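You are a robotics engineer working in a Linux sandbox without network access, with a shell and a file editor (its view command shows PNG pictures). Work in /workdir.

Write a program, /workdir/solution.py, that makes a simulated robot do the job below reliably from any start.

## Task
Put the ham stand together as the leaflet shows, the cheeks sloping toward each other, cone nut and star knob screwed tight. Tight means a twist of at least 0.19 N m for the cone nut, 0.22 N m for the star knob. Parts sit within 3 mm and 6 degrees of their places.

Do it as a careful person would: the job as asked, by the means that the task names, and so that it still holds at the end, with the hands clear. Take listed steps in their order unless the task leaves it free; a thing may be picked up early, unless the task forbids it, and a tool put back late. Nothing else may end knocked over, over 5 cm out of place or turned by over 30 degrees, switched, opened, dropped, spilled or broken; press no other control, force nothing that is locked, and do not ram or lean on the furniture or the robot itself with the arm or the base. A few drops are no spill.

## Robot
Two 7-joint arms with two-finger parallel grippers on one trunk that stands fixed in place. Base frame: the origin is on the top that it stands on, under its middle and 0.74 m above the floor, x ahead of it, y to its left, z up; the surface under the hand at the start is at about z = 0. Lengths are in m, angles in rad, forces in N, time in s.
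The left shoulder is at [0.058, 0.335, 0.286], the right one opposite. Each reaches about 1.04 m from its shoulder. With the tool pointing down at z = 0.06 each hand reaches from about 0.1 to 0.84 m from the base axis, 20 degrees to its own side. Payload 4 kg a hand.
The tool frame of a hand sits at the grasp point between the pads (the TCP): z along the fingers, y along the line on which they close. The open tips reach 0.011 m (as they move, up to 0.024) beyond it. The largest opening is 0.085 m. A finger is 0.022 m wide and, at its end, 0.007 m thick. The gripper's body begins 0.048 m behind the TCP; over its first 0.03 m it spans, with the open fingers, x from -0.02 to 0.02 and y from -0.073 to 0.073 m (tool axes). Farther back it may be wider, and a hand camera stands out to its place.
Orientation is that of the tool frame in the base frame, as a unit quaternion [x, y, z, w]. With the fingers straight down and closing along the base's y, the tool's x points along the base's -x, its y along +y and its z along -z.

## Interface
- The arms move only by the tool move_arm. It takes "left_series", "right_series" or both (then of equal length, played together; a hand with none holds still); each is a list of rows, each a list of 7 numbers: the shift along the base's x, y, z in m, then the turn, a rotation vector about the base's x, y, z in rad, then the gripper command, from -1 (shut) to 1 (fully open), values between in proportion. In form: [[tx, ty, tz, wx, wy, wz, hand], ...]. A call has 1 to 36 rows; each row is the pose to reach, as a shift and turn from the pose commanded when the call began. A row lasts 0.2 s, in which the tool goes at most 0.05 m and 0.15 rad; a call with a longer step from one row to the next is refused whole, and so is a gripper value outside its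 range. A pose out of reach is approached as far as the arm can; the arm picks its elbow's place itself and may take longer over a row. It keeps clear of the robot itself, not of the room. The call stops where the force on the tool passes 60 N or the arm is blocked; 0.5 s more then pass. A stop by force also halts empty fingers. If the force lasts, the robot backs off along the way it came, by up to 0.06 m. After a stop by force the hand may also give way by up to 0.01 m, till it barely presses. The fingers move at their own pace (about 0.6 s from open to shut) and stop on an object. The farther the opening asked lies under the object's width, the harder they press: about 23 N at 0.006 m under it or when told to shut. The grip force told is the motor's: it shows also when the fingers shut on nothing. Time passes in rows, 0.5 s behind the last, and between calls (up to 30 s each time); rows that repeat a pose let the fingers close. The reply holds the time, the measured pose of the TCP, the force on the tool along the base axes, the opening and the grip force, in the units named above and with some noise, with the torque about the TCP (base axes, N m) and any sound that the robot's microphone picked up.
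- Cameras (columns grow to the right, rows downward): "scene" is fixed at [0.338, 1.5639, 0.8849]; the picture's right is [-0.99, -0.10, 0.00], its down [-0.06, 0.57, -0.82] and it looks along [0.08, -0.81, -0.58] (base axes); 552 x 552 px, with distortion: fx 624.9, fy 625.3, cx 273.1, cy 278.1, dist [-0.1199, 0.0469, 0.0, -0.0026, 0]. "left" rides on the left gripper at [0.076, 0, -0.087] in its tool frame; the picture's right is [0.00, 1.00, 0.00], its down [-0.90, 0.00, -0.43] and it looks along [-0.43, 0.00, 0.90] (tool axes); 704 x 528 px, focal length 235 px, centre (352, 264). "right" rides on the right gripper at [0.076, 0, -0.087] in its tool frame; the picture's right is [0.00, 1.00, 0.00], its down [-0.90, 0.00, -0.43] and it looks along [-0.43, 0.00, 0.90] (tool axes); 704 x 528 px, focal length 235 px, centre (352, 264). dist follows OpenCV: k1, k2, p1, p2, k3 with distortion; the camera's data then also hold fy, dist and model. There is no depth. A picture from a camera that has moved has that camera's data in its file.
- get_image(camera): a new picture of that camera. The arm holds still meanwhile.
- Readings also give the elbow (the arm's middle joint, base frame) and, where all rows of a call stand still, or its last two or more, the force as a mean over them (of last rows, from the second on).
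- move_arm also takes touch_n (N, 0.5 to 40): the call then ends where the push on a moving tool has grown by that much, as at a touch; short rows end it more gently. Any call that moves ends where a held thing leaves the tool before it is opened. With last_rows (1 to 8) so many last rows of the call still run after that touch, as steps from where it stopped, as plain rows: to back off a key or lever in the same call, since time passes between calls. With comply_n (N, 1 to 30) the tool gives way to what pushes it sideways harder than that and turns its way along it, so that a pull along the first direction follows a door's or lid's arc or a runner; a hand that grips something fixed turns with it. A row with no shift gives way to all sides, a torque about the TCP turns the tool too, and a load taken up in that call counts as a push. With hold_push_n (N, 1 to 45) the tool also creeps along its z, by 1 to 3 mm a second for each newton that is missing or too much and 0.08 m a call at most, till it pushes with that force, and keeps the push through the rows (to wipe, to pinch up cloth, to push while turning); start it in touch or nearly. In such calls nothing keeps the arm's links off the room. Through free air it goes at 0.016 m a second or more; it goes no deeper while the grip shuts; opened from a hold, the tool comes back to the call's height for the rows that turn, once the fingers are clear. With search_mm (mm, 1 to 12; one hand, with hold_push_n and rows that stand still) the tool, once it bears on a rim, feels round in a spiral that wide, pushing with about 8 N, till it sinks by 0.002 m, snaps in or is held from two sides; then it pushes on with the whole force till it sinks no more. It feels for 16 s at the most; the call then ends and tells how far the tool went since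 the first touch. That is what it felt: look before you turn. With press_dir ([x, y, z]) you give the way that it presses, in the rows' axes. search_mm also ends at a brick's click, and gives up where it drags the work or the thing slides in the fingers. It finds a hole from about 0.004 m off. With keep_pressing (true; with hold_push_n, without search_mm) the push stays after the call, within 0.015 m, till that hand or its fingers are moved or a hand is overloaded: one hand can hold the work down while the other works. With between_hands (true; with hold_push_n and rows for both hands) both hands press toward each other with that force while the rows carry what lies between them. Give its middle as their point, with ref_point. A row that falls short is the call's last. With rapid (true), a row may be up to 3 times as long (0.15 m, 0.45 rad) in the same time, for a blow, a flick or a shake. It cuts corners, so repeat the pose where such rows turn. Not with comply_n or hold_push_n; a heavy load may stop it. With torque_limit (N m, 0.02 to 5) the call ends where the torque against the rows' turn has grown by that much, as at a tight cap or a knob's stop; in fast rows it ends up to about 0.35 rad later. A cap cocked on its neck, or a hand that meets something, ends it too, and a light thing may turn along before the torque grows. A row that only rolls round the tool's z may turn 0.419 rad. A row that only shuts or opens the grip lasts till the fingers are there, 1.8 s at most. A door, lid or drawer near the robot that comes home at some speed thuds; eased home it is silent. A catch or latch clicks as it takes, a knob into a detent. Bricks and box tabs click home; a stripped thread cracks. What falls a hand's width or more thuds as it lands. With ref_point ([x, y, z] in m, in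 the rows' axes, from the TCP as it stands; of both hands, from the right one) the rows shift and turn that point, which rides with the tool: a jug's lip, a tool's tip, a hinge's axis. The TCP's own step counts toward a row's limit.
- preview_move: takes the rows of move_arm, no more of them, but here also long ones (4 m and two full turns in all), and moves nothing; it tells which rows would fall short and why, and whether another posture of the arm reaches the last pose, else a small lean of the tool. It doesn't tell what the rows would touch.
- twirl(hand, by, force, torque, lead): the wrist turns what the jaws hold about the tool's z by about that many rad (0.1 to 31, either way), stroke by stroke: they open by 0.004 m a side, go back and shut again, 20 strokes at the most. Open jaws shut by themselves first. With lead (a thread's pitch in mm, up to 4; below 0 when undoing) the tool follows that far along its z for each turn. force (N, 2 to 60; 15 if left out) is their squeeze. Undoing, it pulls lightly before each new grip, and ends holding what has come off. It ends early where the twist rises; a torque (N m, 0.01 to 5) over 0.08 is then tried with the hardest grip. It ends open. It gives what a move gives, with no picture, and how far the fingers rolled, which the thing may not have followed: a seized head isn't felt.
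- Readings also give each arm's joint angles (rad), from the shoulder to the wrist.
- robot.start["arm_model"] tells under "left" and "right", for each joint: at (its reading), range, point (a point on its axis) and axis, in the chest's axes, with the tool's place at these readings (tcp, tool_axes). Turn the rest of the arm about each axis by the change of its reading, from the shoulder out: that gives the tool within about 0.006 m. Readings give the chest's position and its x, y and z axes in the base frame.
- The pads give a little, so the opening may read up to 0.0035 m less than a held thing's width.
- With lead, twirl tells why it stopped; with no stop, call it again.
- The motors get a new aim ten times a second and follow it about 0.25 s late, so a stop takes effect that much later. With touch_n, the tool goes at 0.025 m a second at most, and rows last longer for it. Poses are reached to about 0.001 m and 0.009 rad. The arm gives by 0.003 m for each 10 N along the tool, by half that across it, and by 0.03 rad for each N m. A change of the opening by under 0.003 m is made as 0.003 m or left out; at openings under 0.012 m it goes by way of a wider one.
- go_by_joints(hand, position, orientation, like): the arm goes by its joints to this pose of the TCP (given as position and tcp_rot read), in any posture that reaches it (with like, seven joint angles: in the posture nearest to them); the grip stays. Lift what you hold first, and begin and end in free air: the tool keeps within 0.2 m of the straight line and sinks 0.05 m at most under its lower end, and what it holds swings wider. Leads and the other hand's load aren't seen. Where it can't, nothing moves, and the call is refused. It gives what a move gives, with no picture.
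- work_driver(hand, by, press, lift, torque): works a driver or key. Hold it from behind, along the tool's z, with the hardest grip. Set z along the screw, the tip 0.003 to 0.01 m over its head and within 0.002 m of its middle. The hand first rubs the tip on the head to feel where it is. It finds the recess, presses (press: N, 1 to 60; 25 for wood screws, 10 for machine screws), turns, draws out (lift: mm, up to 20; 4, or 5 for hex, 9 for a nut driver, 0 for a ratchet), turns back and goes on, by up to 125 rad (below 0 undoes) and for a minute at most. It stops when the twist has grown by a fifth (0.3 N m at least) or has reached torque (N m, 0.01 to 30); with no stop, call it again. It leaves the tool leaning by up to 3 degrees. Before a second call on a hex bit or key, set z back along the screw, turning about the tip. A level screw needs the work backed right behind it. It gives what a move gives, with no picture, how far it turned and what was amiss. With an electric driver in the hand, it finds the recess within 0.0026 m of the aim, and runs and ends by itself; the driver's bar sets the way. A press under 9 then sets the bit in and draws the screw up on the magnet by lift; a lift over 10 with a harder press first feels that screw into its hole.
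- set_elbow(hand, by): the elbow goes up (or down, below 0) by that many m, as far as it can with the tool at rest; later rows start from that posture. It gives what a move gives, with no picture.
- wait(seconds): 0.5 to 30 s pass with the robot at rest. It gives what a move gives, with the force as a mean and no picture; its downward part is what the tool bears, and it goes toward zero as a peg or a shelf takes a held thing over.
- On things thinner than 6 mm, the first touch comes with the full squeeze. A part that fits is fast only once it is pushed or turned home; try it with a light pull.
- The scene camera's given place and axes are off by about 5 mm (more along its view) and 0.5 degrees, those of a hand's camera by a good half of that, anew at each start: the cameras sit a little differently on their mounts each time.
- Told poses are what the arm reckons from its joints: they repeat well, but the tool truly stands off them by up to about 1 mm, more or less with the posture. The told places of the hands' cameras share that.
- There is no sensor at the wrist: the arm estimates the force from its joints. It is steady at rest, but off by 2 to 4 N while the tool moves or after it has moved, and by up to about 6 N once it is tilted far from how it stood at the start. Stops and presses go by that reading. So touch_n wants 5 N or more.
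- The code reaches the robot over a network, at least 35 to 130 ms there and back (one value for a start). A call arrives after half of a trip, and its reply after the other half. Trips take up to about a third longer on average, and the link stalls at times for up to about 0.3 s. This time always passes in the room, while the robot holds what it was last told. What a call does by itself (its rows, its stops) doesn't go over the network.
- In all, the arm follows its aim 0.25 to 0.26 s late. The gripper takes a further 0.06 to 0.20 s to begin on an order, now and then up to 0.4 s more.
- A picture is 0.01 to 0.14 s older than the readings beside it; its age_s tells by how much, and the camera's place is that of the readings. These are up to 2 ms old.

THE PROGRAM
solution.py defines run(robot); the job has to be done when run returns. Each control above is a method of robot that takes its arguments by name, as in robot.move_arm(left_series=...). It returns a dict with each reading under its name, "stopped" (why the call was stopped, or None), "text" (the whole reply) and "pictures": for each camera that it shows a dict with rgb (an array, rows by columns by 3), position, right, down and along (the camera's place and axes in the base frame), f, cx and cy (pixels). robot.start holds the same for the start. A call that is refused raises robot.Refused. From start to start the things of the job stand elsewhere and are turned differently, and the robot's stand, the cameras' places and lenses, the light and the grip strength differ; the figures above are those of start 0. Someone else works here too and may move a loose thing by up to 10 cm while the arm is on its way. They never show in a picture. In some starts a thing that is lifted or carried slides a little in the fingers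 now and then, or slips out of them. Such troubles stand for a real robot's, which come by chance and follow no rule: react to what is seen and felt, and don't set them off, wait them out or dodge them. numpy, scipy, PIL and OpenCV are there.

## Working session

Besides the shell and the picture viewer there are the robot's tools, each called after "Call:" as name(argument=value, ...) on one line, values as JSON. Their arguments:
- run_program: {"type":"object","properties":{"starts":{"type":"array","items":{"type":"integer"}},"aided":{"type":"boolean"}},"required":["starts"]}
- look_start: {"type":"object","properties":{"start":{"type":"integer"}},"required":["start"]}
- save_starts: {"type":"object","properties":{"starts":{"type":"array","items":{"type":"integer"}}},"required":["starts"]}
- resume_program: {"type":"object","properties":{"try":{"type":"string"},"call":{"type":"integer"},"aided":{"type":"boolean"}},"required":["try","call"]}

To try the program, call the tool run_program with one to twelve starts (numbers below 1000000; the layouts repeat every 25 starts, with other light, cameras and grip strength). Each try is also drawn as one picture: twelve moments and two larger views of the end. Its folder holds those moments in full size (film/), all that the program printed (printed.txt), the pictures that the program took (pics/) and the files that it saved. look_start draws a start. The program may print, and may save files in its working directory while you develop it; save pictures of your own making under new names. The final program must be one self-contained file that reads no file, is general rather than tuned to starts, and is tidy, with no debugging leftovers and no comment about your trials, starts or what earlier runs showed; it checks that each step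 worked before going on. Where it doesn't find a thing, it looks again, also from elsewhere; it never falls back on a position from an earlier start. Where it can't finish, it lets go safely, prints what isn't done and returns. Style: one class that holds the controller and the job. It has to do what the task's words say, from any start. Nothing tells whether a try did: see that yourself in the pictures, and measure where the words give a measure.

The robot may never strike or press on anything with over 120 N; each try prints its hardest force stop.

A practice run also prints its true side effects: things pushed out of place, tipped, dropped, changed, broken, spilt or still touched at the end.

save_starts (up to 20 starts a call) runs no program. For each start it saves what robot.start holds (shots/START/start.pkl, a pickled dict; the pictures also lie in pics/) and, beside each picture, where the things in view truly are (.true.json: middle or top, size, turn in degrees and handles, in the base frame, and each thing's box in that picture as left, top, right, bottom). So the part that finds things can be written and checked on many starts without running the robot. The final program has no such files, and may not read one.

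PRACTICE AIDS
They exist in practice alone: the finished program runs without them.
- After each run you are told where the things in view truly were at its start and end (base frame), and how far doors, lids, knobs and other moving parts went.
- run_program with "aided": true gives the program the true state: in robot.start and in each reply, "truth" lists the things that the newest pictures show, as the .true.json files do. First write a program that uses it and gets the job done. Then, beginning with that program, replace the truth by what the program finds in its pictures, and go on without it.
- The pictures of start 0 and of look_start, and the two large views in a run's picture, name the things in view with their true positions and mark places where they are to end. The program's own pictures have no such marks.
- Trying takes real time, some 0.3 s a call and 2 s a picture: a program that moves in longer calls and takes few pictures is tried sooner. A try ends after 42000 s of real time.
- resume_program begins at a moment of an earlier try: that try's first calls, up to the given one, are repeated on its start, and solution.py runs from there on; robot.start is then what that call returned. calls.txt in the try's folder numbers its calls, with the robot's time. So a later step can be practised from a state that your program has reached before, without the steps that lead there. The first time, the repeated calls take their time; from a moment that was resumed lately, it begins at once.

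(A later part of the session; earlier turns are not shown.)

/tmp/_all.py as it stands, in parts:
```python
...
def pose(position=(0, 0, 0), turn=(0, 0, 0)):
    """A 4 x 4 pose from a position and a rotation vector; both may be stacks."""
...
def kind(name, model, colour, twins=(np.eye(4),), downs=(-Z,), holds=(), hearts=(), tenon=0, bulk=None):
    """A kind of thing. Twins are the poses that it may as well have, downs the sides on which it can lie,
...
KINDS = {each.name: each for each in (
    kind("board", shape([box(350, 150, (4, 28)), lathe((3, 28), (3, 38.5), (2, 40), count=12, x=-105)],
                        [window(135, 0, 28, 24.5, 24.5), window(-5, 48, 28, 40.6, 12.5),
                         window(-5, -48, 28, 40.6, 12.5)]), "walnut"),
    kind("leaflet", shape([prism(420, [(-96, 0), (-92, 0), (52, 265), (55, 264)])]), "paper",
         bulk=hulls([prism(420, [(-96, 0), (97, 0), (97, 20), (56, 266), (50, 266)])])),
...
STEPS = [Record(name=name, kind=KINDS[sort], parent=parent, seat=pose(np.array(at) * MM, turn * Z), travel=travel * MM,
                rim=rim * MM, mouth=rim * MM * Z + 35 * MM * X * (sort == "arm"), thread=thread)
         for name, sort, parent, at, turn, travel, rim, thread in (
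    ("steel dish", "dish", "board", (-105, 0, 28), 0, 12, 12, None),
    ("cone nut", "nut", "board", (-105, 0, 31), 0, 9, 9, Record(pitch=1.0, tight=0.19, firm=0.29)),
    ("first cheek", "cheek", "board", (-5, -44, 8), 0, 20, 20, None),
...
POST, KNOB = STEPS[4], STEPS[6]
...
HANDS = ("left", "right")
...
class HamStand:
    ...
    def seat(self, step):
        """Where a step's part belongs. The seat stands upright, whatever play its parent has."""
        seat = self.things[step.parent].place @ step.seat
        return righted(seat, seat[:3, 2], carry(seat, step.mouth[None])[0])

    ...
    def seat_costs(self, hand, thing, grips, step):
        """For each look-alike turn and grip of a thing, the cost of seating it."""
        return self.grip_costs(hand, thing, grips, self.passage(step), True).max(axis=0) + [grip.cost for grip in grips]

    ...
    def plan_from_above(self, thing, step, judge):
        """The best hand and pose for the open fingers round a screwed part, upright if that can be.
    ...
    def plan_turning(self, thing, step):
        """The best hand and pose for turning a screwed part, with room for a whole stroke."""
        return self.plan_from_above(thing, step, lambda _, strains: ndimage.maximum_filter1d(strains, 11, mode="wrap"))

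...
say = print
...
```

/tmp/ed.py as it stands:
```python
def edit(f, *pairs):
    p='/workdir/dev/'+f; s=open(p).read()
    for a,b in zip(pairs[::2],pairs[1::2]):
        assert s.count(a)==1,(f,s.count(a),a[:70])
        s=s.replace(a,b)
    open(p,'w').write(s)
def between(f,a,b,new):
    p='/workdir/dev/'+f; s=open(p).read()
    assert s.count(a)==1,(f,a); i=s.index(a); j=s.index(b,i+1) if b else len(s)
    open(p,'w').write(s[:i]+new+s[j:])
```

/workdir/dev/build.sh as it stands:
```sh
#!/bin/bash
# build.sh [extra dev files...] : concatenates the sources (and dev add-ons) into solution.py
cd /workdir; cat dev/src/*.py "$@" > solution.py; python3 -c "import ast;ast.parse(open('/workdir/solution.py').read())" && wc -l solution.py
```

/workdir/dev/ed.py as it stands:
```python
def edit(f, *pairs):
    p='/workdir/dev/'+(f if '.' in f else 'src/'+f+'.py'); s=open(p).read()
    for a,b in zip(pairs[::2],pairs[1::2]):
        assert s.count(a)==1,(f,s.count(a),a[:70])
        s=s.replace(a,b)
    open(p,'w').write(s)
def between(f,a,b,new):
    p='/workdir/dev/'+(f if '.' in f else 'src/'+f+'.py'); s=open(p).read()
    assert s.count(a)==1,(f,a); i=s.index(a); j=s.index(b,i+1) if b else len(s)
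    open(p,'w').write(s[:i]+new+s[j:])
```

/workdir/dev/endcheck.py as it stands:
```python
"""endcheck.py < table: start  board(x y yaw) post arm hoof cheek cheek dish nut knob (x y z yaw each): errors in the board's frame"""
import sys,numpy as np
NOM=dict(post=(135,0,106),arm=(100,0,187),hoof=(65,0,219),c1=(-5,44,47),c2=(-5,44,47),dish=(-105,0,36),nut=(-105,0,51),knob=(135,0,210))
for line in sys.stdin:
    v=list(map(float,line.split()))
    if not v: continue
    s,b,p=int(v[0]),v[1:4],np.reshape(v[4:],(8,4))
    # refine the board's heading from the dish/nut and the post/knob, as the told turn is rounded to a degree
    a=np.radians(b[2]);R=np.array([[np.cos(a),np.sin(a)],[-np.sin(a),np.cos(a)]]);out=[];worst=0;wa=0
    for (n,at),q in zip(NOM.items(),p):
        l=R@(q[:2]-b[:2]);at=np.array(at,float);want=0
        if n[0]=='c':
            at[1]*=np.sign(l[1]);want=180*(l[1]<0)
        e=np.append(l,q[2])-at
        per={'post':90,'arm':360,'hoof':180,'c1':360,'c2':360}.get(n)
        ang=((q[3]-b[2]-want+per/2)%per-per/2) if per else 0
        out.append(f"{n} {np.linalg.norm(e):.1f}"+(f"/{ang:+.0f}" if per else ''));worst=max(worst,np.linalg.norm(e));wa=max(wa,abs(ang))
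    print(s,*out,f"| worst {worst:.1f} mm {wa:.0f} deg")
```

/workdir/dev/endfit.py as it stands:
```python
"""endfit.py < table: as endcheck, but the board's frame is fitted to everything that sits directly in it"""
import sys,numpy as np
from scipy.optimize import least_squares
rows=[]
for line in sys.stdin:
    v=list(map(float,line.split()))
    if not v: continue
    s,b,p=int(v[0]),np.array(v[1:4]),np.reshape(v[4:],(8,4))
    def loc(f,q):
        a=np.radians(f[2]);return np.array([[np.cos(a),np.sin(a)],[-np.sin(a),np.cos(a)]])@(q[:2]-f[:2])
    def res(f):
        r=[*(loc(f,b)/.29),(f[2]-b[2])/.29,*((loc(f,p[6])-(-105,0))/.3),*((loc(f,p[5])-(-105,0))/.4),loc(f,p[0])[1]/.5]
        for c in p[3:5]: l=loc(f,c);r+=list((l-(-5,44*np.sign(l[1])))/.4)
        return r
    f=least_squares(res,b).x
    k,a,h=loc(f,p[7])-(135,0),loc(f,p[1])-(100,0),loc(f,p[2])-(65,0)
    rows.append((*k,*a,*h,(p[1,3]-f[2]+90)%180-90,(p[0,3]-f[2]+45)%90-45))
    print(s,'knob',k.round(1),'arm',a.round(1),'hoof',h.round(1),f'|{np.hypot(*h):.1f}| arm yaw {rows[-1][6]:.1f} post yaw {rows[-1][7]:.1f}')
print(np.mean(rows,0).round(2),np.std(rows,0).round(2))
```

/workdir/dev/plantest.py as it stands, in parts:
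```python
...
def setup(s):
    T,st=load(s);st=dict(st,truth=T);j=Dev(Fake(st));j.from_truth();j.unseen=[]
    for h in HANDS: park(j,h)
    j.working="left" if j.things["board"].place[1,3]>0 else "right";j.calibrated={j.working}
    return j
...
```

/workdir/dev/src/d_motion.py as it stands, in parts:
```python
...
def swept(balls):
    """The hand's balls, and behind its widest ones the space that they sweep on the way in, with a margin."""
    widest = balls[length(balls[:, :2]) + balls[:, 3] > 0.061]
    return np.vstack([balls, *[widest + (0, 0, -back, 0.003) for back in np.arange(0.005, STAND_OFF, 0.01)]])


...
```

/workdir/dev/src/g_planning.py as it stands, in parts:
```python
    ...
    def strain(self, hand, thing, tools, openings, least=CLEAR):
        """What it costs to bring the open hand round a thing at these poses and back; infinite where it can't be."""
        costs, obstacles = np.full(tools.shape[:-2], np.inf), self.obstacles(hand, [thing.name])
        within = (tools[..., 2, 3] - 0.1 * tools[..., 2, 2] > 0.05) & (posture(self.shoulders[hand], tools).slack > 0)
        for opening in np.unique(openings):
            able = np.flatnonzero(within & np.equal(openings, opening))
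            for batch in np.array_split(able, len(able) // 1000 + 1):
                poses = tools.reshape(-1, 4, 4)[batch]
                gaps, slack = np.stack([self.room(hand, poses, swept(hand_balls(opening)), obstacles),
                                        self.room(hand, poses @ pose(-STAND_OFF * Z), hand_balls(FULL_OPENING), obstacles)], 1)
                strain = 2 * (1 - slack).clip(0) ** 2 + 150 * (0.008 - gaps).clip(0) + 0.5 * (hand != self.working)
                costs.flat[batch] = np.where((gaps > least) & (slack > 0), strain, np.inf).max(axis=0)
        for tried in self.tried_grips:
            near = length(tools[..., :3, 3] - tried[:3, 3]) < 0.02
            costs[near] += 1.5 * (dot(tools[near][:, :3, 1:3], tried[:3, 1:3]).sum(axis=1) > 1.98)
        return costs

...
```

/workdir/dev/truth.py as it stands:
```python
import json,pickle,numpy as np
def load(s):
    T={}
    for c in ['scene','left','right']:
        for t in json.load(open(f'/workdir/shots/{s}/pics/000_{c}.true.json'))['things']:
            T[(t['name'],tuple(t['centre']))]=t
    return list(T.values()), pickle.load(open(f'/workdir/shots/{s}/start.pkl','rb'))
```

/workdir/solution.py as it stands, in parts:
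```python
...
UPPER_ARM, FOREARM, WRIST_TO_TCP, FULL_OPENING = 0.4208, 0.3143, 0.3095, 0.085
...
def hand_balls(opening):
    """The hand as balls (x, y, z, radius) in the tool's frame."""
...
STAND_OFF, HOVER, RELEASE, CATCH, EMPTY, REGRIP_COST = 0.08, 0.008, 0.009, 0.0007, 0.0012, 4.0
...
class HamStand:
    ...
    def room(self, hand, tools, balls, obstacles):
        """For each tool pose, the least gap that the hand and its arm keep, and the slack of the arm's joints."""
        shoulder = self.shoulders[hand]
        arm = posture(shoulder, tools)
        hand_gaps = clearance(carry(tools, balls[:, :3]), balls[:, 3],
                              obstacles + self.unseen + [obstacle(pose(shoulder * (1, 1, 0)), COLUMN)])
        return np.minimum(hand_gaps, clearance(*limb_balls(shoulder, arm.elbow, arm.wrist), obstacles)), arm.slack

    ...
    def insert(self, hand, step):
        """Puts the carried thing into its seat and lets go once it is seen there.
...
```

```bash
cd /workdir/dev && cat > turns.py <<'E'
"""turns.py: costs of turning, pushing and seating on every layout, with and without the swept space"""
from plantest import *
new=lib.swept
for s in range(25):
    out=[]
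    for fn in (lambda b:b,new):
        lib.swept=fn;j=setup(s);txt=[]
        for k,name in (('knob','star knob'),('hoof','hoof rest')): j.things.setdefault(name,Record(name=name,kind=KINDS[k],place=pose((.3,.05+.1*(k=='hoof'),0))))
        for step in STEPS:
            t=j.things[step.name]
            c=np.array([j.seat_costs(h,t,t.kind.grips,step).min(axis=0) for h in HANDS]).min(axis=0);txt.append(f"{c.min():.1f}/{np.isfinite(c).sum()}")
            t.place=j.seat(step)
            if step.thread: txt[-1]+=f"~{j.plan_turning(t,step).cost:.1f}"
            j.built[step.name]=t
        away=j.things['board'].place[:3,0]
        txt.append(f"push {j.plan_from_above(j.things[KNOB.name],KNOB,lambda T,S:S+20*(1-np.abs(T[:,:3,1]@away))).cost:.1f}")
        out.append(txt)
    say(s,' '.join(a if a==b else f'[{a}>{b}]' for a,b in zip(*out)),flush=True)
E
timeout 550 python3 turns.py
```

```text
0 1.1/4 0.1/10~0.5 0.0/42 [0.0/41>0.0/38] [0.3/38>0.3/36] 0.8/84 0.6/30~4.4 1.2/60 push 4.5
1 1.1/4 0.1/10~0.5 0.0/50 0.0/42 0.2/46 0.8/92 0.3/36~0.8 0.5/78 push 0.8
2 1.1/4 0.1/10~0.5 0.0/48 0.0/38 0.0/54 0.4/84 0.0/36~0.0 0.5/66 push -0.0
3 1.1/4 0.1/10~0.5 [0.0/39>0.0/37] [0.0/32>0.0/31] [0.0/52>0.0/48] 0.4/84 0.0/38~0.0 0.5/66 push 0.0
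4 1.1/4 0.1/10~0.5 0.0/46 0.0/45 0.0/56 0.4/80 0.0/40~0.0 0.5/66 push 0.0
5 1.1/4 0.1/10~0.5 0.0/40 0.0/40 0.0/48 0.4/68 0.0/36~0.0 0.5/66 push 0.0
6 1.1/4 0.1/10~0.5 0.0/45 0.0/42 0.0/48 0.4/82 0.0/40~0.0 0.5/66 push -0.0
7 1.1/4 0.1/10~0.5 0.0/52 0.0/41 0.0/40 0.4/68 0.0/38~0.0 0.5/42 push -0.0
8 1.1/4 0.1/10~0.5 0.0/48 [0.0/38>0.0/37] 0.0/54 0.4/64 0.0/40~0.0 0.5/54 push 0.0
9 1.1/4 0.1/10~0.5 0.0/51 0.0/34 0.2/52 0.7/60 0.3/32~1.2 0.5/66 push 1.2
10 1.1/4 0.1/10~0.5 0.0/43 0.0/37 0.0/40 0.4/58 0.0/36~0.0 0.5/78 push 0.0
11 1.1/4 0.6/7~5.9 0.2/25 0.0/35 0.0/54 0.4/56 0.1/36~0.0 1.1/56 push -0.0
12 1.1/4 0.1/10~0.5 [0.0/44>0.0/42] 0.0/43 0.0/56 0.4/84 0.3/40~0.2 0.5/66 push 0.2
13 1.1/4 0.1/10~0.5 0.0/50 0.0/41 0.0/44 0.4/84 0.0/38~0.0 0.5/66 push 0.0
14 1.1/4 0.1/10~0.5 0.0/42 0.0/39 0.0/36 0.4/56 0.3/37~0.2 0.5/42 push 0.2
15 1.1/4 0.1/10~0.5 0.0/46 0.0/43 0.0/56 0.4/74 0.0/40~0.0 0.5/66 push -0.0
16 1.1/4 0.1/10~0.5 0.0/50 [0.0/51>0.0/50] 0.0/56 0.4/64 0.3/40~0.1 0.5/66 push 0.1
17 1.1/4 0.1/10~0.5 0.0/40 0.0/44 0.0/56 0.4/74 0.0/40~0.0 0.5/66 push 0.0
18 1.1/4 0.1/10~0.5 0.0/39 0.0/41 0.0/52 0.4/84 0.0/38~0.0 0.5/66 push -0.0
19 1.1/4 0.7/10~1.1 0.0/45 0.0/43 [0.0/56>0.0/54] 0.4/51 0.0/40~0.0 0.5/30 push 0.0
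20 1.1/4 0.1/10~0.5 0.0/43 0.0/46 0.0/48 0.4/56 0.0/40~0.0 0.5/74 push -0.0
21 1.1/4 0.1/10~0.5 [0.0/54>0.0/51] 0.0/39 0.2/46 1.0/42 0.7/30~1.9 0.5/30 push 1.9
22 1.1/4 0.1/10~0.5 0.0/44 0.0/43 0.0/50 0.4/60 0.0/40~0.0 0.5/68 push -0.0
23 1.1/4 0.1/9~0.5 0.0/36 0.0/43 0.0/56 0.4/78 0.3/40~0.2 0.5/66 push 0.2
24 1.1/4 0.1/10~0.5 0.3/32 0.4/42 [0.8/42>0.8/36] 1.2/48 0.8/28~5.4 3.5/28 push 5.5
```

```bash
cd /workdir && python3 - <<'E'
import sys;sys.path.insert(0,'dev')
from ed import *
edit('g_planning','''                gaps, slack = np.stack([self.room(hand, poses, swept(hand_balls(opening)), obstacles),
                                        self.room(hand, poses @ pose(-STAND_OFF * Z), hand_balls(FULL_OPENING), obstacles)], 1)
''','''                closing_in = self.room(hand, poses, swept(hand_balls(opening)), obstacles)
                standing_off = self.room(hand, poses @ pose(-STAND_OFF * Z), hand_balls(FULL_OPENING), obstacles)
                gaps, slack = np.stack([closing_in, standing_off], axis=1)
''')
E
dev/build.sh && diff dev/solution_032.py solution.py; cp solution.py dev/solution_036.py; rm -rf dev/src_036; cp -r dev/src dev/src_036; cd dev && timeout 200 python3 plantest.py 1 3 5; ps aux | grep python | grep -v grep | wc -l
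```

```text
1758 solution.py
650c650
< UPPER_ARM, FOREARM, WRIST_TO_TCP, FULL_OPENING = 0.4208, 0.3143, 0.3095, 0.085
---
> UPPER_ARM, FOREARM, WRIST_TO_TCP, FULL_OPENING, STAND_OFF = 0.4208, 0.3143, 0.3095, 0.085, 0.08
761a762,767
> def swept(balls):
>     """The hand's balls, and behind its widest ones the space that they sweep on the way in, with a margin."""
>     widest = balls[length(balls[:, :2]) + balls[:, 3] > 0.061]
>     return np.vstack([balls, *[widest + (0, 0, -back, 0.003) for back in np.arange(0.005, STAND_OFF, 0.01)]])
> 
> 
803c809
< STAND_OFF, HOVER, RELEASE, CATCH, EMPTY, REGRIP_COST = 0.08, 0.008, 0.009, 0.0007, 0.0012, 4.0
---
> HOVER, RELEASE, CATCH, EMPTY, REGRIP_COST = 0.008, 0.009, 0.0007, 0.0012, 4.0
1267c1273
<         """What it costs to have the hand open round a thing at these poses; infinite where it can't be."""
---
>         """What it costs to bring the open hand round a thing at these poses and back; infinite where it can't be."""
1274c1280,1282
<                 gaps, slack = self.room(hand, np.stack([poses, poses @ pose(-STAND_OFF * Z)]), hand_balls(opening), obstacles)
---
>                 closing_in = self.room(hand, poses, swept(hand_balls(opening)), obstacles)
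>                 standing_off = self.room(hand, poses @ pose(-STAND_OFF * Z), hand_balls(FULL_OPENING), obstacles)
>                 gaps, slack = np.stack([closing_in, standing_off], axis=1)
1 dish:r8/25>r2/38 nut:r5/30>r0/0~r0.5/0 cheek:r0/0 cheek:r0/0 post:r0/15 arm:r1/0 knob:l2/30~r0.8/0 hoof:r3/15 16s
3 dish:r2/38 nut:r16/43>r2/45~r0.5/0 cheek:r3/30 cheek:r6/30>r0/0 post:r0/0 arm:r0/0 knob:r0/0~r0.0/0 hoof:r1/0 21s
5 dish:r2/38 nut:r6/30>r0/0~r0.5/0 cheek:r0/0 cheek:r0/0 post:r0/0 arm:r0/0 knob:r0/15~r0.0/0 hoof:r3/0 19s
1
```

Call:
run_program(starts=[236,237,238,239,240,241,242,243,244,245,246,247], aided=false)

```text
start 236: the program ran to its end; ended at 1334 s after 550 calls; force stops 0; side effects: none; picture: runs/036_start236/film.png
truly, at the start (base frame, m): ham stand board middle [0.745, -0.282, 0.02], turned 135.0 degrees; stand post middle [0.3, -0.219, 0.1], turned 104.0 degrees; stand arm middle [0.546, -0.064, 0.009], turned 178.0 degrees; hoof rest middle [0.306, -0.026, 0.049], turned 116.0 degrees; side cheek middle [0.585, -0.527, 0.039], turned -125.0 degrees; side cheek middle [0.881, -0.52, 0.039], turned 146.0 degrees; steel dish middle [0.811, -0.61, 0.008], turned -136.0 degrees; cone nut middle [0.635, -0.432, 0.014], turned 121.0 degrees; star knob middle [0.22, 0.044, 0.014], turned 35.0 degrees; leaflet middle [0.348, -0.522, 0.133], turned 135.0 degrees; parts block middle [0.33, -0.075, 0.013], turned 116.0 degrees; cheek holder middle [0.721, -0.509, 0.013], turned 135.0 degrees
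truly, at the end (base frame, m): ham stand board middle [0.735, -0.289, 0.02], turned 136.0 degrees; stand post middle [0.639, -0.194, 0.106], turned 136.0 degrees; stand arm middle [0.663, -0.219, 0.187], turned 135.0 degrees; hoof rest middle [0.688, -0.244, 0.219], turned 135.0 degrees; side cheek middle [0.77, -0.261, 0.047], turned -44.0 degrees; side cheek middle [0.709, -0.324, 0.047], turned 136.0 degrees; steel dish middle [0.811, -0.362, 0.036], turned -108.0 degrees; cone nut middle [0.81, -0.363, 0.051], turned -147.0 degrees; star knob middle [0.639, -0.194, 0.21], turned -67.0 degrees; leaflet middle [0.348, -0.522, 0.133], turned 135.0 degrees
The ham stand is put together.

start 237: the program ran to its end; ended at 1494 s after 581 calls; force stops 0; side effects: none; picture: runs/036_start237/film.png
truly, at the start (base frame, m): ham stand board middle [0.505, -0.326, 0.02], turned 133.0 degrees; stand post middle [0.32, 0.096, 0.1], turned 45.0 degrees; stand arm middle [0.661, -0.257, 0.009], turned -168.0 degrees; hoof rest middle [0.199, -0.081, 0.049], turned 161.0 degrees; side cheek middle [0.819, -0.545, 0.039], turned 99.0 degrees; side cheek middle [0.399, -0.423, 0.039], turned -63.0 degrees; steel dish middle [0.775, -0.454, 0.008], turned 129.0 degrees; cone nut middle [0.502, -0.603, 0.014], turned 45.0 degrees; star knob middle [0.385, -0.008, 0.014], turned -102.0 degrees; leaflet middle [0.257, -0.567, 0.133], turned 135.0 degrees; parts block middle [0.251, -0.099, 0.013], turned 161.0 degrees; cheek holder middle [0.686, -0.615, 0.013], turned 135.0 degrees
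truly, at the end (base frame, m): ham stand board middle [0.505, -0.326, 0.02], turned 133.0 degrees; stand post middle [0.413, -0.227, 0.106], turned 43.0 degrees; stand arm middle [0.436, -0.253, 0.187], turned 132.0 degrees; hoof rest middle [0.459, -0.279, 0.219], turned 133.0 degrees; side cheek middle [0.476, -0.359, 0.047], turned 133.0 degrees; side cheek middle [0.54, -0.3, 0.047], turned -46.0 degrees; steel dish middle [0.576, -0.403, 0.036], turned 109.0 degrees; cone nut middle [0.576, -0.403, 0.051], turned -85.0 degrees; star knob middle [0.413, -0.227, 0.21], turned -121.0 degrees; leaflet middle [0.257, -0.567, 0.133], turned 135.0 degrees
The ham stand is put together.

start 238: the program ran to its end; ended at 1832 s after 809 calls; force stops 0; side effects: none; picture: runs/036_start238/film.png
truly, at the start (base frame, m): ham stand board middle [0.564, -0.358, 0.02], turned -145.0 degrees; stand post middle [0.265, 0.001, 0.1], turned 95.0 degrees; stand arm middle [0.393, -0.069, 0.009], turned 102.0 degrees; hoof rest middle [0.183, -0.115, 0.049], turned 117.0 degrees; side cheek middle [0.817, -0.557, 0.039], turned -98.0 degrees; side cheek middle [0.588, -0.673, 0.039], turned -92.0 degrees; steel dish middle [0.725, -0.488, 0.008], turned 133.0 degrees; cone nut middle [0.698, -0.718, 0.014], turned 148.0 degrees; star knob middle [0.51, -0.157, 0.014], turned -3.0 degrees; leaflet middle [0.275, -0.557, 0.133], turned 134.0 degrees; parts block middle [0.209, -0.164, 0.013], turned 117.0 degrees; cheek holder middle [0.686, -0.615, 0.013], turned 135.0 degrees
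truly, at the end (base frame, m): ham stand board middle [0.563, -0.358, 0.02], turned -145.0 degrees; stand post middle [0.452, -0.435, 0.106], turned 35.0 degrees; stand arm middle [0.481, -0.416, 0.187], turned -147.0 degrees; hoof rest middle [0.511, -0.397, 0.219], turned 34.0 degrees; side cheek middle [0.542, -0.32, 0.047], turned 35.0 degrees; side cheek middle [0.592, -0.392, 0.047], turned -145.0 degrees; steel dish middle [0.649, -0.298, 0.036], turned 146.0 degrees; cone nut middle [0.649, -0.298, 0.051], turned 25.0 degrees; star knob middle [0.452, -0.435, 0.21], turned -39.0 degrees; leaflet middle [0.275, -0.557, 0.133], turned 134.0 degrees
steel dish: the grip missed the steel dish; trying again
cone nut: the cone nut slipped out of the fingers; trying again
cone nut: the cone nut slipped out of the fingers; trying again
The ham stand is put together.

start 239: the program ran to its end; ended at 1761 s after 658 calls; force stops 0; side effects: none; picture: runs/036_start239/film.png
truly, at the start (base frame, m): ham stand board middle [0.525, -0.357, 0.02], turned -147.0 degrees; stand post middle [0.371, -0.203, 0.1], turned -65.0 degrees; stand arm middle [0.39, -0.026, 0.009], turned -54.0 degrees; hoof rest middle [0.223, -0.21, 0.049], turned 121.0 degrees; side cheek middle [0.897, -0.485, 0.039], turned -18.0 degrees; side cheek middle [0.869, -0.594, 0.039], turned -172.0 degrees; steel dish middle [0.707, -0.498, 0.008], turned 136.0 degrees; cone nut middle [0.608, -0.744, 0.014], turned 164.0 degrees; star knob middle [0.269, -0.044, 0.014], turned -151.0 degrees; leaflet middle [0.257, -0.549, 0.133], turned 137.0 degrees; parts block middle [0.252, -0.257, 0.013], turned 121.0 degrees
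truly, at the end (base frame, m): ham stand board middle [0.526, -0.357, 0.02], turned -147.0 degrees; stand post middle [0.413, -0.431, 0.106], turned -57.0 degrees; stand arm middle [0.442, -0.412, 0.187], turned -148.0 degrees; hoof rest middle [0.472, -0.394, 0.219], turned 33.0 degrees; side cheek middle [0.506, -0.317, 0.047], turned 33.0 degrees; side cheek middle [0.554, -0.391, 0.047], turned -147.0 degrees; steel dish middle [0.613, -0.299, 0.036], turned 160.0 degrees; cone nut middle [0.614, -0.299, 0.051], turned -79.0 degrees; star knob middle [0.413, -0.431, 0.21], turned 140.0 degrees; leaflet middle [0.257, -0.549, 0.133], turned 137.0 degrees
steel dish: the steel dish slipped out of the fingers; trying again
The ham stand is put together.

start 240: the program ran to its end; ended at 2360 s after 1177 calls; force stops 0; side effects: none; picture: runs/036_start240/film.png
truly, at the start (base frame, m): ham stand board middle [0.553, -0.29, 0.02], turned 137.0 degrees; stand post middle [0.355, -0.299, 0.1], turned 112.0 degrees; stand arm middle [0.253, 0.121, 0.009], turned 132.0 degrees; hoof rest middle [0.186, -0.102, 0.049], turned 127.0 degrees; side cheek middle [0.799, -0.678, 0.039], turned 35.0 degrees; side cheek middle [0.813, -0.516, 0.039], turned -87.0 degrees; steel dish middle [0.511, -0.476, 0.008], turned -127.0 degrees; cone nut middle [0.656, -0.613, 0.014], turned 30.0 degrees; star knob middle [0.558, -0.087, 0.014], turned 149.0 degrees; leaflet middle [0.288, -0.51, 0.133], turned 132.0 degrees; cheek holder middle [0.721, -0.58, 0.013], turned 135.0 degrees
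truly, at the end (base frame, m): ham stand board middle [0.553, -0.289, 0.02], turned 137.0 degrees; stand post middle [0.355, -0.299, 0.1], turned 112.0 degrees; stand arm middle [0.253, 0.121, 0.009], turned 132.0 degrees; hoof rest middle [0.186, -0.102, 0.049], turned 127.0 degrees; side cheek middle [0.808, -0.679, 0.039], turned 34.0 degrees; side cheek middle [0.813, -0.516, 0.039], turned -87.0 degrees; steel dish middle [0.63, -0.361, 0.036], turned -117.0 degrees; cone nut middle [0.629, -0.361, 0.051], turned 124.0 degrees; star knob middle [0.558, -0.087, 0.014], turned 149.0 degrees; leaflet middle [0.291, -0.509, 0.133], turned 128.0 degrees
cone nut: the way to the cone nut is blocked; trying again
first cheek: the way to a free spot is blocked; trying again
first cheek: the way to a free spot is blocked; trying again
first cheek: the first cheek is not where it was seen; trying again
first cheek: the way to a free spot is blocked; trying again
first cheek: the way to a free spot is blocked; trying again
first cheek: the way to a free spot is blocked; trying again
first cheek: the way to a free spot is blocked; trying again
first cheek: the way to a free spot is blocked; trying again
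first cheek: the way to a free spot is blocked; trying again
first cheek: the way to a free spot is blocked; trying again
first cheek: the way to a free spot is blocked; trying again
first cheek: the way to a free spot is blocked; trying again
first cheek: the way to a free spot is blocked; trying again
first cheek: the way to a free spot is blocked; trying again
first cheek: the way to a free spot is blocked; trying again
first cheek: the way to a free spot is blocked; trying again
first cheek: the way to a free spot is blocked; trying again
first cheek: the way to a free spot is blocked; trying again
Stopped: the first cheek could not be put in its place
Not done: first cheek, second cheek, post, arm, star knob, hoof rest

start 241: the program ran to its end; ended at 2131 s after 944 calls; force stops 0; side effects: none; picture: runs/036_start241/film.png
truly, at the start (base frame, m): ham stand board middle [0.505, -0.13, 0.02], turned 42.0 degrees; stand post middle [0.111, -0.161, 0.1], turned -92.0 degrees; stand arm middle [0.277, 0.221, 0.009], turned -107.0 degrees; hoof rest middle [0.26, -0.011, 0.049], turned 156.0 degrees; side cheek middle [0.517, -0.344, 0.039], turned 172.0 degrees; side cheek middle [0.817, -0.497, 0.039], turned 56.0 degrees; steel dish middle [0.702, -0.272, 0.008], turned 167.0 degrees; cone nut middle [0.816, -0.351, 0.014], turned 12.0 degrees; star knob middle [0.184, 0.097, 0.014], turned -120.0 degrees; leaflet middle [0.362, -0.509, 0.133], turned 144.0 degrees; parts block middle [0.311, -0.033, 0.013], turned 156.0 degrees; cheek holder middle [0.686, -0.474, 0.013], turned 135.0 degrees
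truly, at the end (base frame, m): ham stand board middle [0.505, -0.13, 0.02], turned 42.0 degrees; stand post middle [0.605, -0.039, 0.106], turned 132.0 degrees; stand arm middle [0.578, -0.062, 0.187], turned 40.0 degrees; hoof rest middle [0.552, -0.085, 0.219], turned -140.0 degrees; side cheek middle [0.472, -0.101, 0.047], turned 42.0 degrees; side cheek middle [0.531, -0.166, 0.047], turned -138.0 degrees; steel dish middle [0.427, -0.201, 0.036], turned -156.0 degrees; cone nut middle [0.427, -0.201, 0.051], turned 59.0 degrees; star knob middle [0.605, -0.039, 0.21], turned 81.0 degrees
cone nut: the cone nut slipped out of the fingers; trying again
cone nut: the cone nut slipped out of the fingers; trying again
first cheek: the first cheek slipped out of the fingers; trying again
star knob: the grip missed the star knob; trying again
The ham stand is put together.

start 242: the program ran to its end; ended at 1489 s after 626 calls; force stops 0; side effects: none; picture: runs/036_start242/film.png
truly, at the start (base frame, m): ham stand board middle [0.606, -0.302, 0.02], turned 150.0 degrees; stand post middle [0.342, -0.39, 0.1], turned 32.0 degrees; stand arm middle [0.32, -0.051, 0.009], turned -45.0 degrees; hoof rest middle [0.157, -0.132, 0.049], turned 101.0 degrees; side cheek middle [0.56, -0.682, 0.039], turned 40.0 degrees; side cheek middle [0.522, -0.48, 0.039], turned 43.0 degrees; steel dish middle [0.862, -0.466, 0.008], turned -47.0 degrees; cone nut middle [0.467, -0.53, 0.014], turned -135.0 degrees; star knob middle [0.255, 0.062, 0.014], turned 11.0 degrees; leaflet middle [0.286, -0.576, 0.133], turned 128.0 degrees; cheek holder middle [0.686, -0.615, 0.013], turned 135.0 degrees; parts block middle [0.168, -0.186, 0.013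], turned 101.0 degrees
truly, at the end (base frame, m): ham stand board middle [0.605, -0.3, 0.02], turned 150.0 degrees; stand post middle [0.489, -0.232, 0.106], turned 60.0 degrees; stand arm middle [0.518, -0.251, 0.187], turned 148.0 degrees; hoof rest middle [0.548, -0.269, 0.219], turned -33.0 degrees; side cheek middle [0.588, -0.341, 0.047], turned 150.0 degrees; side cheek middle [0.632, -0.265, 0.047], turned -30.0 degrees; steel dish middle [0.696, -0.354, 0.036], turned -53.0 degrees; cone nut middle [0.696, -0.353, 0.051], turned 77.0 degrees; star knob middle [0.489, -0.232, 0.21], turned -65.0 degrees; leaflet middle [0.286, -0.576, 0.133], turned 128.0 degrees
The ham stand is put together.

start 243: the program ran to its end; ended at 1980 s after 920 calls; force stops 0; side effects: none; picture: runs/036_start243/film.png
truly, at the start (base frame, m): ham stand board middle [0.553, -0.212, 0.02], turned 135.0 degrees; stand post middle [0.358, -0.276, 0.1], turned -112.0 degrees; stand arm middle [0.384, 0.015, 0.009], turned 32.0 degrees; hoof rest middle [0.146, -0.04, 0.049], turned 138.0 degrees; side cheek middle [0.684, -0.129, 0.039], turned 161.0 degrees; side cheek middle [0.681, -0.598, 0.039], turned 116.0 degrees; steel dish middle [0.819, -0.387, 0.008], turned -38.0 degrees; cone nut middle [0.645, -0.658, 0.014], turned -94.0 degrees; star knob middle [0.278, -0.031, 0.014], turned 45.0 degrees; leaflet middle [0.38, -0.515, 0.133], turned 133.0 degrees; cheek holder middle [0.686, -0.474, 0.013], turned 135.0 degrees; parts block middle [0.187, -0.077, 0.013], turned 138.0 degrees
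truly, at the end (base frame, m): ham stand board middle [0.553, -0.213, 0.02], turned 134.0 degrees; stand post middle [0.458, -0.116, 0.106], turned -46.0 degrees; stand arm middle [0.482, -0.141, 0.187], turned 133.0 degrees; hoof rest middle [0.506, -0.167, 0.219], turned 134.0 degrees; side cheek middle [0.588, -0.185, 0.047], turned -45.0 degrees; side cheek middle [0.524, -0.247, 0.047], turned 134.0 degrees; steel dish middle [0.626, -0.287, 0.036], turned -7.0 degrees; cone nut middle [0.626, -0.288, 0.051], turned -121.0 degrees; star knob middle [0.458, -0.116, 0.21], turned -7.0 degrees
star knob: the grip missed the star knob; trying again
The ham stand is put together.

start 244: the program ran to its end; ended at 1537 s after 639 calls; force stops 0; side effects: none; picture: runs/036_start244/film.png
truly, at the start (base frame, m): ham stand board middle [0.445, -0.273, 0.02], turned 30.0 degrees; stand post middle [0.243, -0.046, 0.1], turned -44.0 degrees; stand arm middle [0.168, 0.108, 0.009], turned -113.0 degrees; hoof rest middle [0.157, -0.1, 0.049], turned 110.0 degrees; side cheek middle [0.472, -0.524, 0.039], turned 19.0 degrees; side cheek middle [0.75, -0.514, 0.039], turned -4.0 degrees; steel dish middle [0.865, -0.466, 0.008], turned 45.0 degrees; cone nut middle [0.664, -0.436, 0.014], turned -160.0 degrees; star knob middle [0.401, -0.051, 0.014], turned 97.0 degrees; leaflet middle [0.261, -0.561, 0.133], turned 136.0 degrees; cheek holder middle [0.65, -0.58, 0.013], turned 135.0 degrees; parts block middle [0.176, -0.152, 0.013], turned 110.0 degrees
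truly, at the end (base frame, m): ham stand board middle [0.445, -0.272, 0.02], turned 29.0 degrees; stand post middle [0.563, -0.206, 0.106], turned -61.0 degrees; stand arm middle [0.532, -0.222, 0.187], turned 29.0 degrees; hoof rest middle [0.502, -0.239, 0.219], turned 27.0 degrees; side cheek middle [0.463, -0.313, 0.047], turned -151.0 degrees; side cheek middle [0.419, -0.236, 0.047], turned 30.0 degrees; steel dish middle [0.353, -0.324, 0.036], turned -32.0 degrees; cone nut middle [0.354, -0.324, 0.051], turned 37.0 degrees; star knob middle [0.563, -0.206, 0.21], turned 69.0 degrees; leaflet middle [0.261, -0.561, 0.133], turned 136.0 degrees
arm: the grip missed the arm; trying again
The ham stand is put together.

start 245: the program ran to its end; ended at 1592 s after 692 calls; force stops 0; side effects: none; picture: runs/036_start245/film.png
truly, at the start (base frame, m): ham stand board middle [0.57, -0.372, 0.02], turned 56.0 degrees; stand post middle [0.346, -0.369, 0.1], turned 3.0 degrees; stand arm middle [0.506, -0.135, 0.009], turned 10.0 degrees; hoof rest middle [0.177, -0.116, 0.049], turned 134.0 degrees; side cheek middle [0.674, -0.486, 0.039], turned 48.0 degrees; side cheek middle [0.589, -0.652, 0.039], turned 51.0 degrees; steel dish middle [0.794, -0.45, 0.008], turned -74.0 degrees; cone nut middle [0.904, -0.483, 0.014], turned -59.0 degrees; star knob middle [0.385, -0.276, 0.014], turned 140.0 degrees; leaflet middle [0.263, -0.543, 0.133], turned 131.0 degrees; parts block middle [0.216, -0.155, 0.013], turned 134.0 degrees; cheek holder middle [0.686, -0.615, 0.013], turned 135.0 degrees
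truly, at the end (base frame, m): ham stand board middle [0.571, -0.372, 0.02], turned 56.0 degrees; stand post middle [0.647, -0.26, 0.106], turned 56.0 degrees; stand arm middle [0.627, -0.289, 0.187], turned 55.0 degrees; hoof rest middle [0.607, -0.317, 0.219], turned -126.0 degrees; side cheek middle [0.532, -0.351, 0.047], turned 56.0 degrees; side cheek middle [0.605, -0.401, 0.047], turned -124.0 degrees; steel dish middle [0.512, -0.458, 0.036], turned -40.0 degrees; cone nut middle [0.512, -0.459, 0.051], turned 26.0 degrees; star knob middle [0.647, -0.26, 0.21], turned 155.0 degrees; leaflet middle [0.263, -0.543, 0.133], turned 131.0 degrees
arm: the arm slipped out of the fingers; trying again
arm: the grip missed the arm; trying again
The ham stand is put together.

start 246: the program ran to its end; ended at 1705 s after 625 calls; force stops 0; side effects: none; picture: runs/036_start246/film.png
truly, at the start (base frame, m): ham stand board middle [0.51, -0.264, 0.02], turned -151.0 degrees; stand post middle [0.287, -0.248, 0.1], turned 151.0 degrees; stand arm middle [0.218, 0.08, 0.009], turned 60.0 degrees; hoof rest middle [0.27, -0.057, 0.049], turned 118.0 degrees; side cheek middle [0.555, -0.469, 0.039], turned -169.0 degrees; side cheek middle [0.775, -0.711, 0.039], turned -103.0 degrees; steel dish middle [0.75, -0.442, 0.008], turned -60.0 degrees; cone nut middle [0.613, -0.588, 0.014], turned 165.0 degrees; star knob middle [0.405, -0.041, 0.014], turned -37.0 degrees; leaflet middle [0.328, -0.537, 0.133], turned 131.0 degrees; parts block middle [0.296, -0.105, 0.013], turned 118.0 degrees
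truly, at the end (base frame, m): ham stand board middle [0.509, -0.264, 0.02], turned -150.0 degrees; stand post middle [0.391, -0.33, 0.106], turned 120.0 degrees; stand arm middle [0.422, -0.314, 0.187], turned -152.0 degrees; hoof rest middle [0.453, -0.297, 0.219], turned 29.0 degrees; side cheek middle [0.492, -0.223, 0.047], turned 29.0 degrees; side cheek middle [0.535, -0.299, 0.047], turned -151.0 degrees; steel dish middle [0.6, -0.212, 0.036], turned -40.0 degrees; cone nut middle [0.6, -0.212, 0.051], turned 103.0 degrees; star knob middle [0.391, -0.33, 0.21], turned -104.0 degrees; leaflet middle [0.328, -0.537, 0.133], turned 131.0 degrees
The ham stand is put together.

start 247: the program ran to its end; ended at 1560 s after 643 calls; force stops 0; side effects: none; picture: runs/036_start247/film.png
truly, at the start (base frame, m): ham stand board middle [0.521, -0.336, 0.02], turned 46.0 degrees; stand post middle [0.233, -0.069, 0.1], turned -43.0 degrees; stand arm middle [0.345, -0.133, 0.009], turned -45.0 degrees; hoof rest middle [0.238, -0.174, 0.049], turned 139.0 degrees; side cheek middle [0.598, -0.596, 0.039], turned 10.0 degrees; side cheek middle [0.81, -0.636, 0.039], turned 122.0 degrees; steel dish middle [0.769, -0.505, 0.008], turned 55.0 degrees; cone nut middle [0.923, -0.586, 0.014], turned -11.0 degrees; star knob middle [0.298, 0.039, 0.014], turned -60.0 degrees; parts block middle [0.279, -0.21, 0.013], turned 139.0 degrees; leaflet middle [0.236, -0.541, 0.133], turned 136.0 degrees; cheek holder middle [0.721, -0.651, 0.013], turned 135.0 degrees
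truly, at the end (base frame, m): ham stand board middle [0.522, -0.336, 0.02], turned 46.0 degrees; stand post middle [0.616, -0.239, 0.106], turned -44.0 degrees; stand arm middle [0.591, -0.264, 0.187], turned 45.0 degrees; hoof rest middle [0.567, -0.289, 0.219], turned -135.0 degrees; side cheek middle [0.55, -0.37, 0.047], turned -134.0 degrees; side cheek middle [0.487, -0.309, 0.047], turned 46.0 degrees; steel dish middle [0.448, -0.411, 0.036], turned 14.0 degrees; cone nut middle [0.449, -0.411, 0.051], turned -177.0 degrees; star knob middle [0.616, -0.239, 0.21], turned -156.0 degrees; leaflet middle [0.236, -0.541, 0.133], turned 136.0 degrees
The ham stand is put together.
```

```bash
cd /workdir
cat > dev/end036.txt <<'E'
236 735 -289 136  639 -194 106 136  663 -219 187 135  688 -244 219 135  770 -261 47 -44  709 -324 47 136  811 -362 36 0  810 -363 51 0  639 -194 210 0
237 505 -326 133  413 -227 106 43  436 -253 187 132  459 -279 219 133  476 -359 47 133  540 -300 47 -46  576 -403 36 0  576 -403 51 0  413 -227 210 0
238 563 -358 -145  452 -435 106 35  481 -416 187 -147  511 -397 219 34  542 -320 47 35  592 -392 47 -145  649 -298 36 0  649 -298 51 0  452 -435 210 0
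239 526 -357 -147  413 -431 106 -57  442 -412 187 -148  472 -394 219 33  506 -317 47 33  554 -391 47 -147  613 -299 36 0  614 -299 51 0  413 -431 210 0
241 505 -130 42  605 -39 106 132  578 -62 187 40  552 -85 219 -140  472 -101 47 42  531 -166 47 -138  427 -201 36 0  427 -201 51 0  605 -39 210 0
242 605 -300 150  489 -232 106 60  518 -251 187 148  548 -269 219 -33  588 -341 47 150  632 -265 47 -30  696 -354 36 0  696 -353 51 0  489 -232 210 0
243 553 -213 134  458 -116 106 -46  482 -141 187 133  506 -167 219 134  588 -185 47 -45  524 -247 47 134  626 -287 36 0  626 -288 51 0  458 -116 210 0
244 445 -272 29  563 -206 106 -61  532 -222 187 29  502 -239 219 27  463 -313 47 -151  419 -236 47 30  353 -324 36 0  354 -324 51 0  563 -206 210 0
245 571 -372 56  647 -260 106 56  627 -289 187 55  607 -317 219 -126  532 -351 47 56  605 -401 47 -124  512 -458 36 0  512 -459 51 0  647 -260 210 0
246 509 -264 -150  391 -330 106 120  422 -314 187 -152  453 -297 219 29  492 -223 47 29  535 -299 47 -151  600 -212 36 0  600 -212 51 0  391 -330 210 0
247 522 -336 46  616 -239 106 -44  591 -264 187 45  567 -289 219 -135  550 -370 47 -134  487 -309 47 46  448 -411 36 0  449 -411 51 0  616 -239 210 0
E
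python3 dev/endcheck.py < dev/end036.txt | sed 's/post.*hoof/hoof/'; python3 dev/endfit.py < dev/end036.txt; ls runs | grep -E "start(15|40|65|90|115|140|165|190|215|240)$"
```

```text
236 hoof 0.3/-1 c1 0.9/+0 c2 1.0/+0 dish 0.5 nut 1.2 knob 1.7 | worst 1.7 mm 1 deg
237 hoof 1.8/+0 c1 0.7/+0 c2 0.7/+1 dish 0.6 nut 0.6 knob 0.3 | worst 1.8 mm 1 deg
238 hoof 2.1/-1 c1 0.9/+0 c2 0.9/+0 dish 0.2 nut 0.2 knob 0.6 | worst 2.1 mm 2 deg
239 hoof 1.7/+0 c1 0.4/+0 c2 0.2/+0 dish 1.3 nut 0.8 knob 0.5 | worst 1.7 mm 1 deg
241 hoof 2.0/-2 c1 0.4/+0 c2 0.3/+0 dish 0.7 nut 0.7 knob 0.7 | worst 2.0 mm 2 deg
242 hoof 1.7/-3 c1 0.8/+0 c2 0.9/+0 dish 1.5 nut 0.5 knob 1.0 | worst 1.7 mm 3 deg
243 hoof 2.0/+0 c1 1.0/+1 c2 0.8/+0 dish 1.5 nut 0.5 knob 1.2 | worst 2.0 mm 1 deg
244 hoof 1.5/-2 c1 1.0/+0 c2 0.3/+1 dish 1.1 nut 1.4 knob 0.6 | worst 1.6 mm 2 deg
245 hoof 1.2/-2 c1 0.6/+0 c2 0.4/+0 dish 1.1 nut 0.3 knob 0.5 | worst 1.2 mm 2 deg
246 hoof 0.6/-1 c1 0.8/-1 c2 0.7/-1 dish 0.5 nut 0.5 knob 1.9 | worst 1.9 mm 2 deg
247 hoof 0.3/-1 c1 0.2/+0 c2 0.1/+0 dish 1.2 nut 0.5 knob 0.2 | worst 1.2 mm 1 deg
236 knob [ 0.4 -0.4] arm [0.8 0.7] hoof [0.4 1. ] |1.1| arm yaw -0.6 post yaw 0.4
237 knob [-0.1  0.1] arm [0.2 0.9] hoof [0.5 1.7] |1.7| arm yaw -0.8 post yaw 0.2
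238 knob [-0.1 -0.5] arm [0.2 0.5] hoof [-0.3  2.1] |2.1| arm yaw -1.9 post yaw 0.1
239 knob [0.1 0.1] arm [0.4 0.1] hoof [0.5 1.5] |1.6| arm yaw -1.3 post yaw -0.3
241 knob [0.4 0.2] arm [-0.1  1.4] hoof [0.2 1.8] |1.8| arm yaw -2.2 post yaw -0.2
242 knob [-0.1 -0.2] arm [0.3 1.5] hoof [0.3 1.9] |2.0| arm yaw -1.7 post yaw 0.3
243 knob [0.3 0.3] arm [0.6 0.6] hoof [0.3 1.5] |1.6| arm yaw -1.3 post yaw -0.3
244 knob [ 0.2 -0.2] arm [0.3 1.1] hoof [0.8 1. ] |1.3| arm yaw -0.4 post yaw -0.4
245 knob [0.2 0.1] arm [-0.   0.4] hoof [0.6 1.2] |1.3| arm yaw -0.8 post yaw 0.2
246 knob [ 0.2 -0.5] arm [0.4 0.8] hoof [0.  1.4] |1.4| arm yaw -1.6 post yaw 0.4
247 knob [0.  0.1] arm [-0.3  0.6] hoof [0.  0.4] |0.4| arm yaw -0.8 post yaw 0.2
[ 0.14 -0.08  0.26  0.78  0.31  1.41 -1.22  0.06] [0.18 0.28 0.3  0.4  0.29 0.47 0.56 0.3 ]
017_start65
024_start115
028_start190
032_start215
036_start240
```

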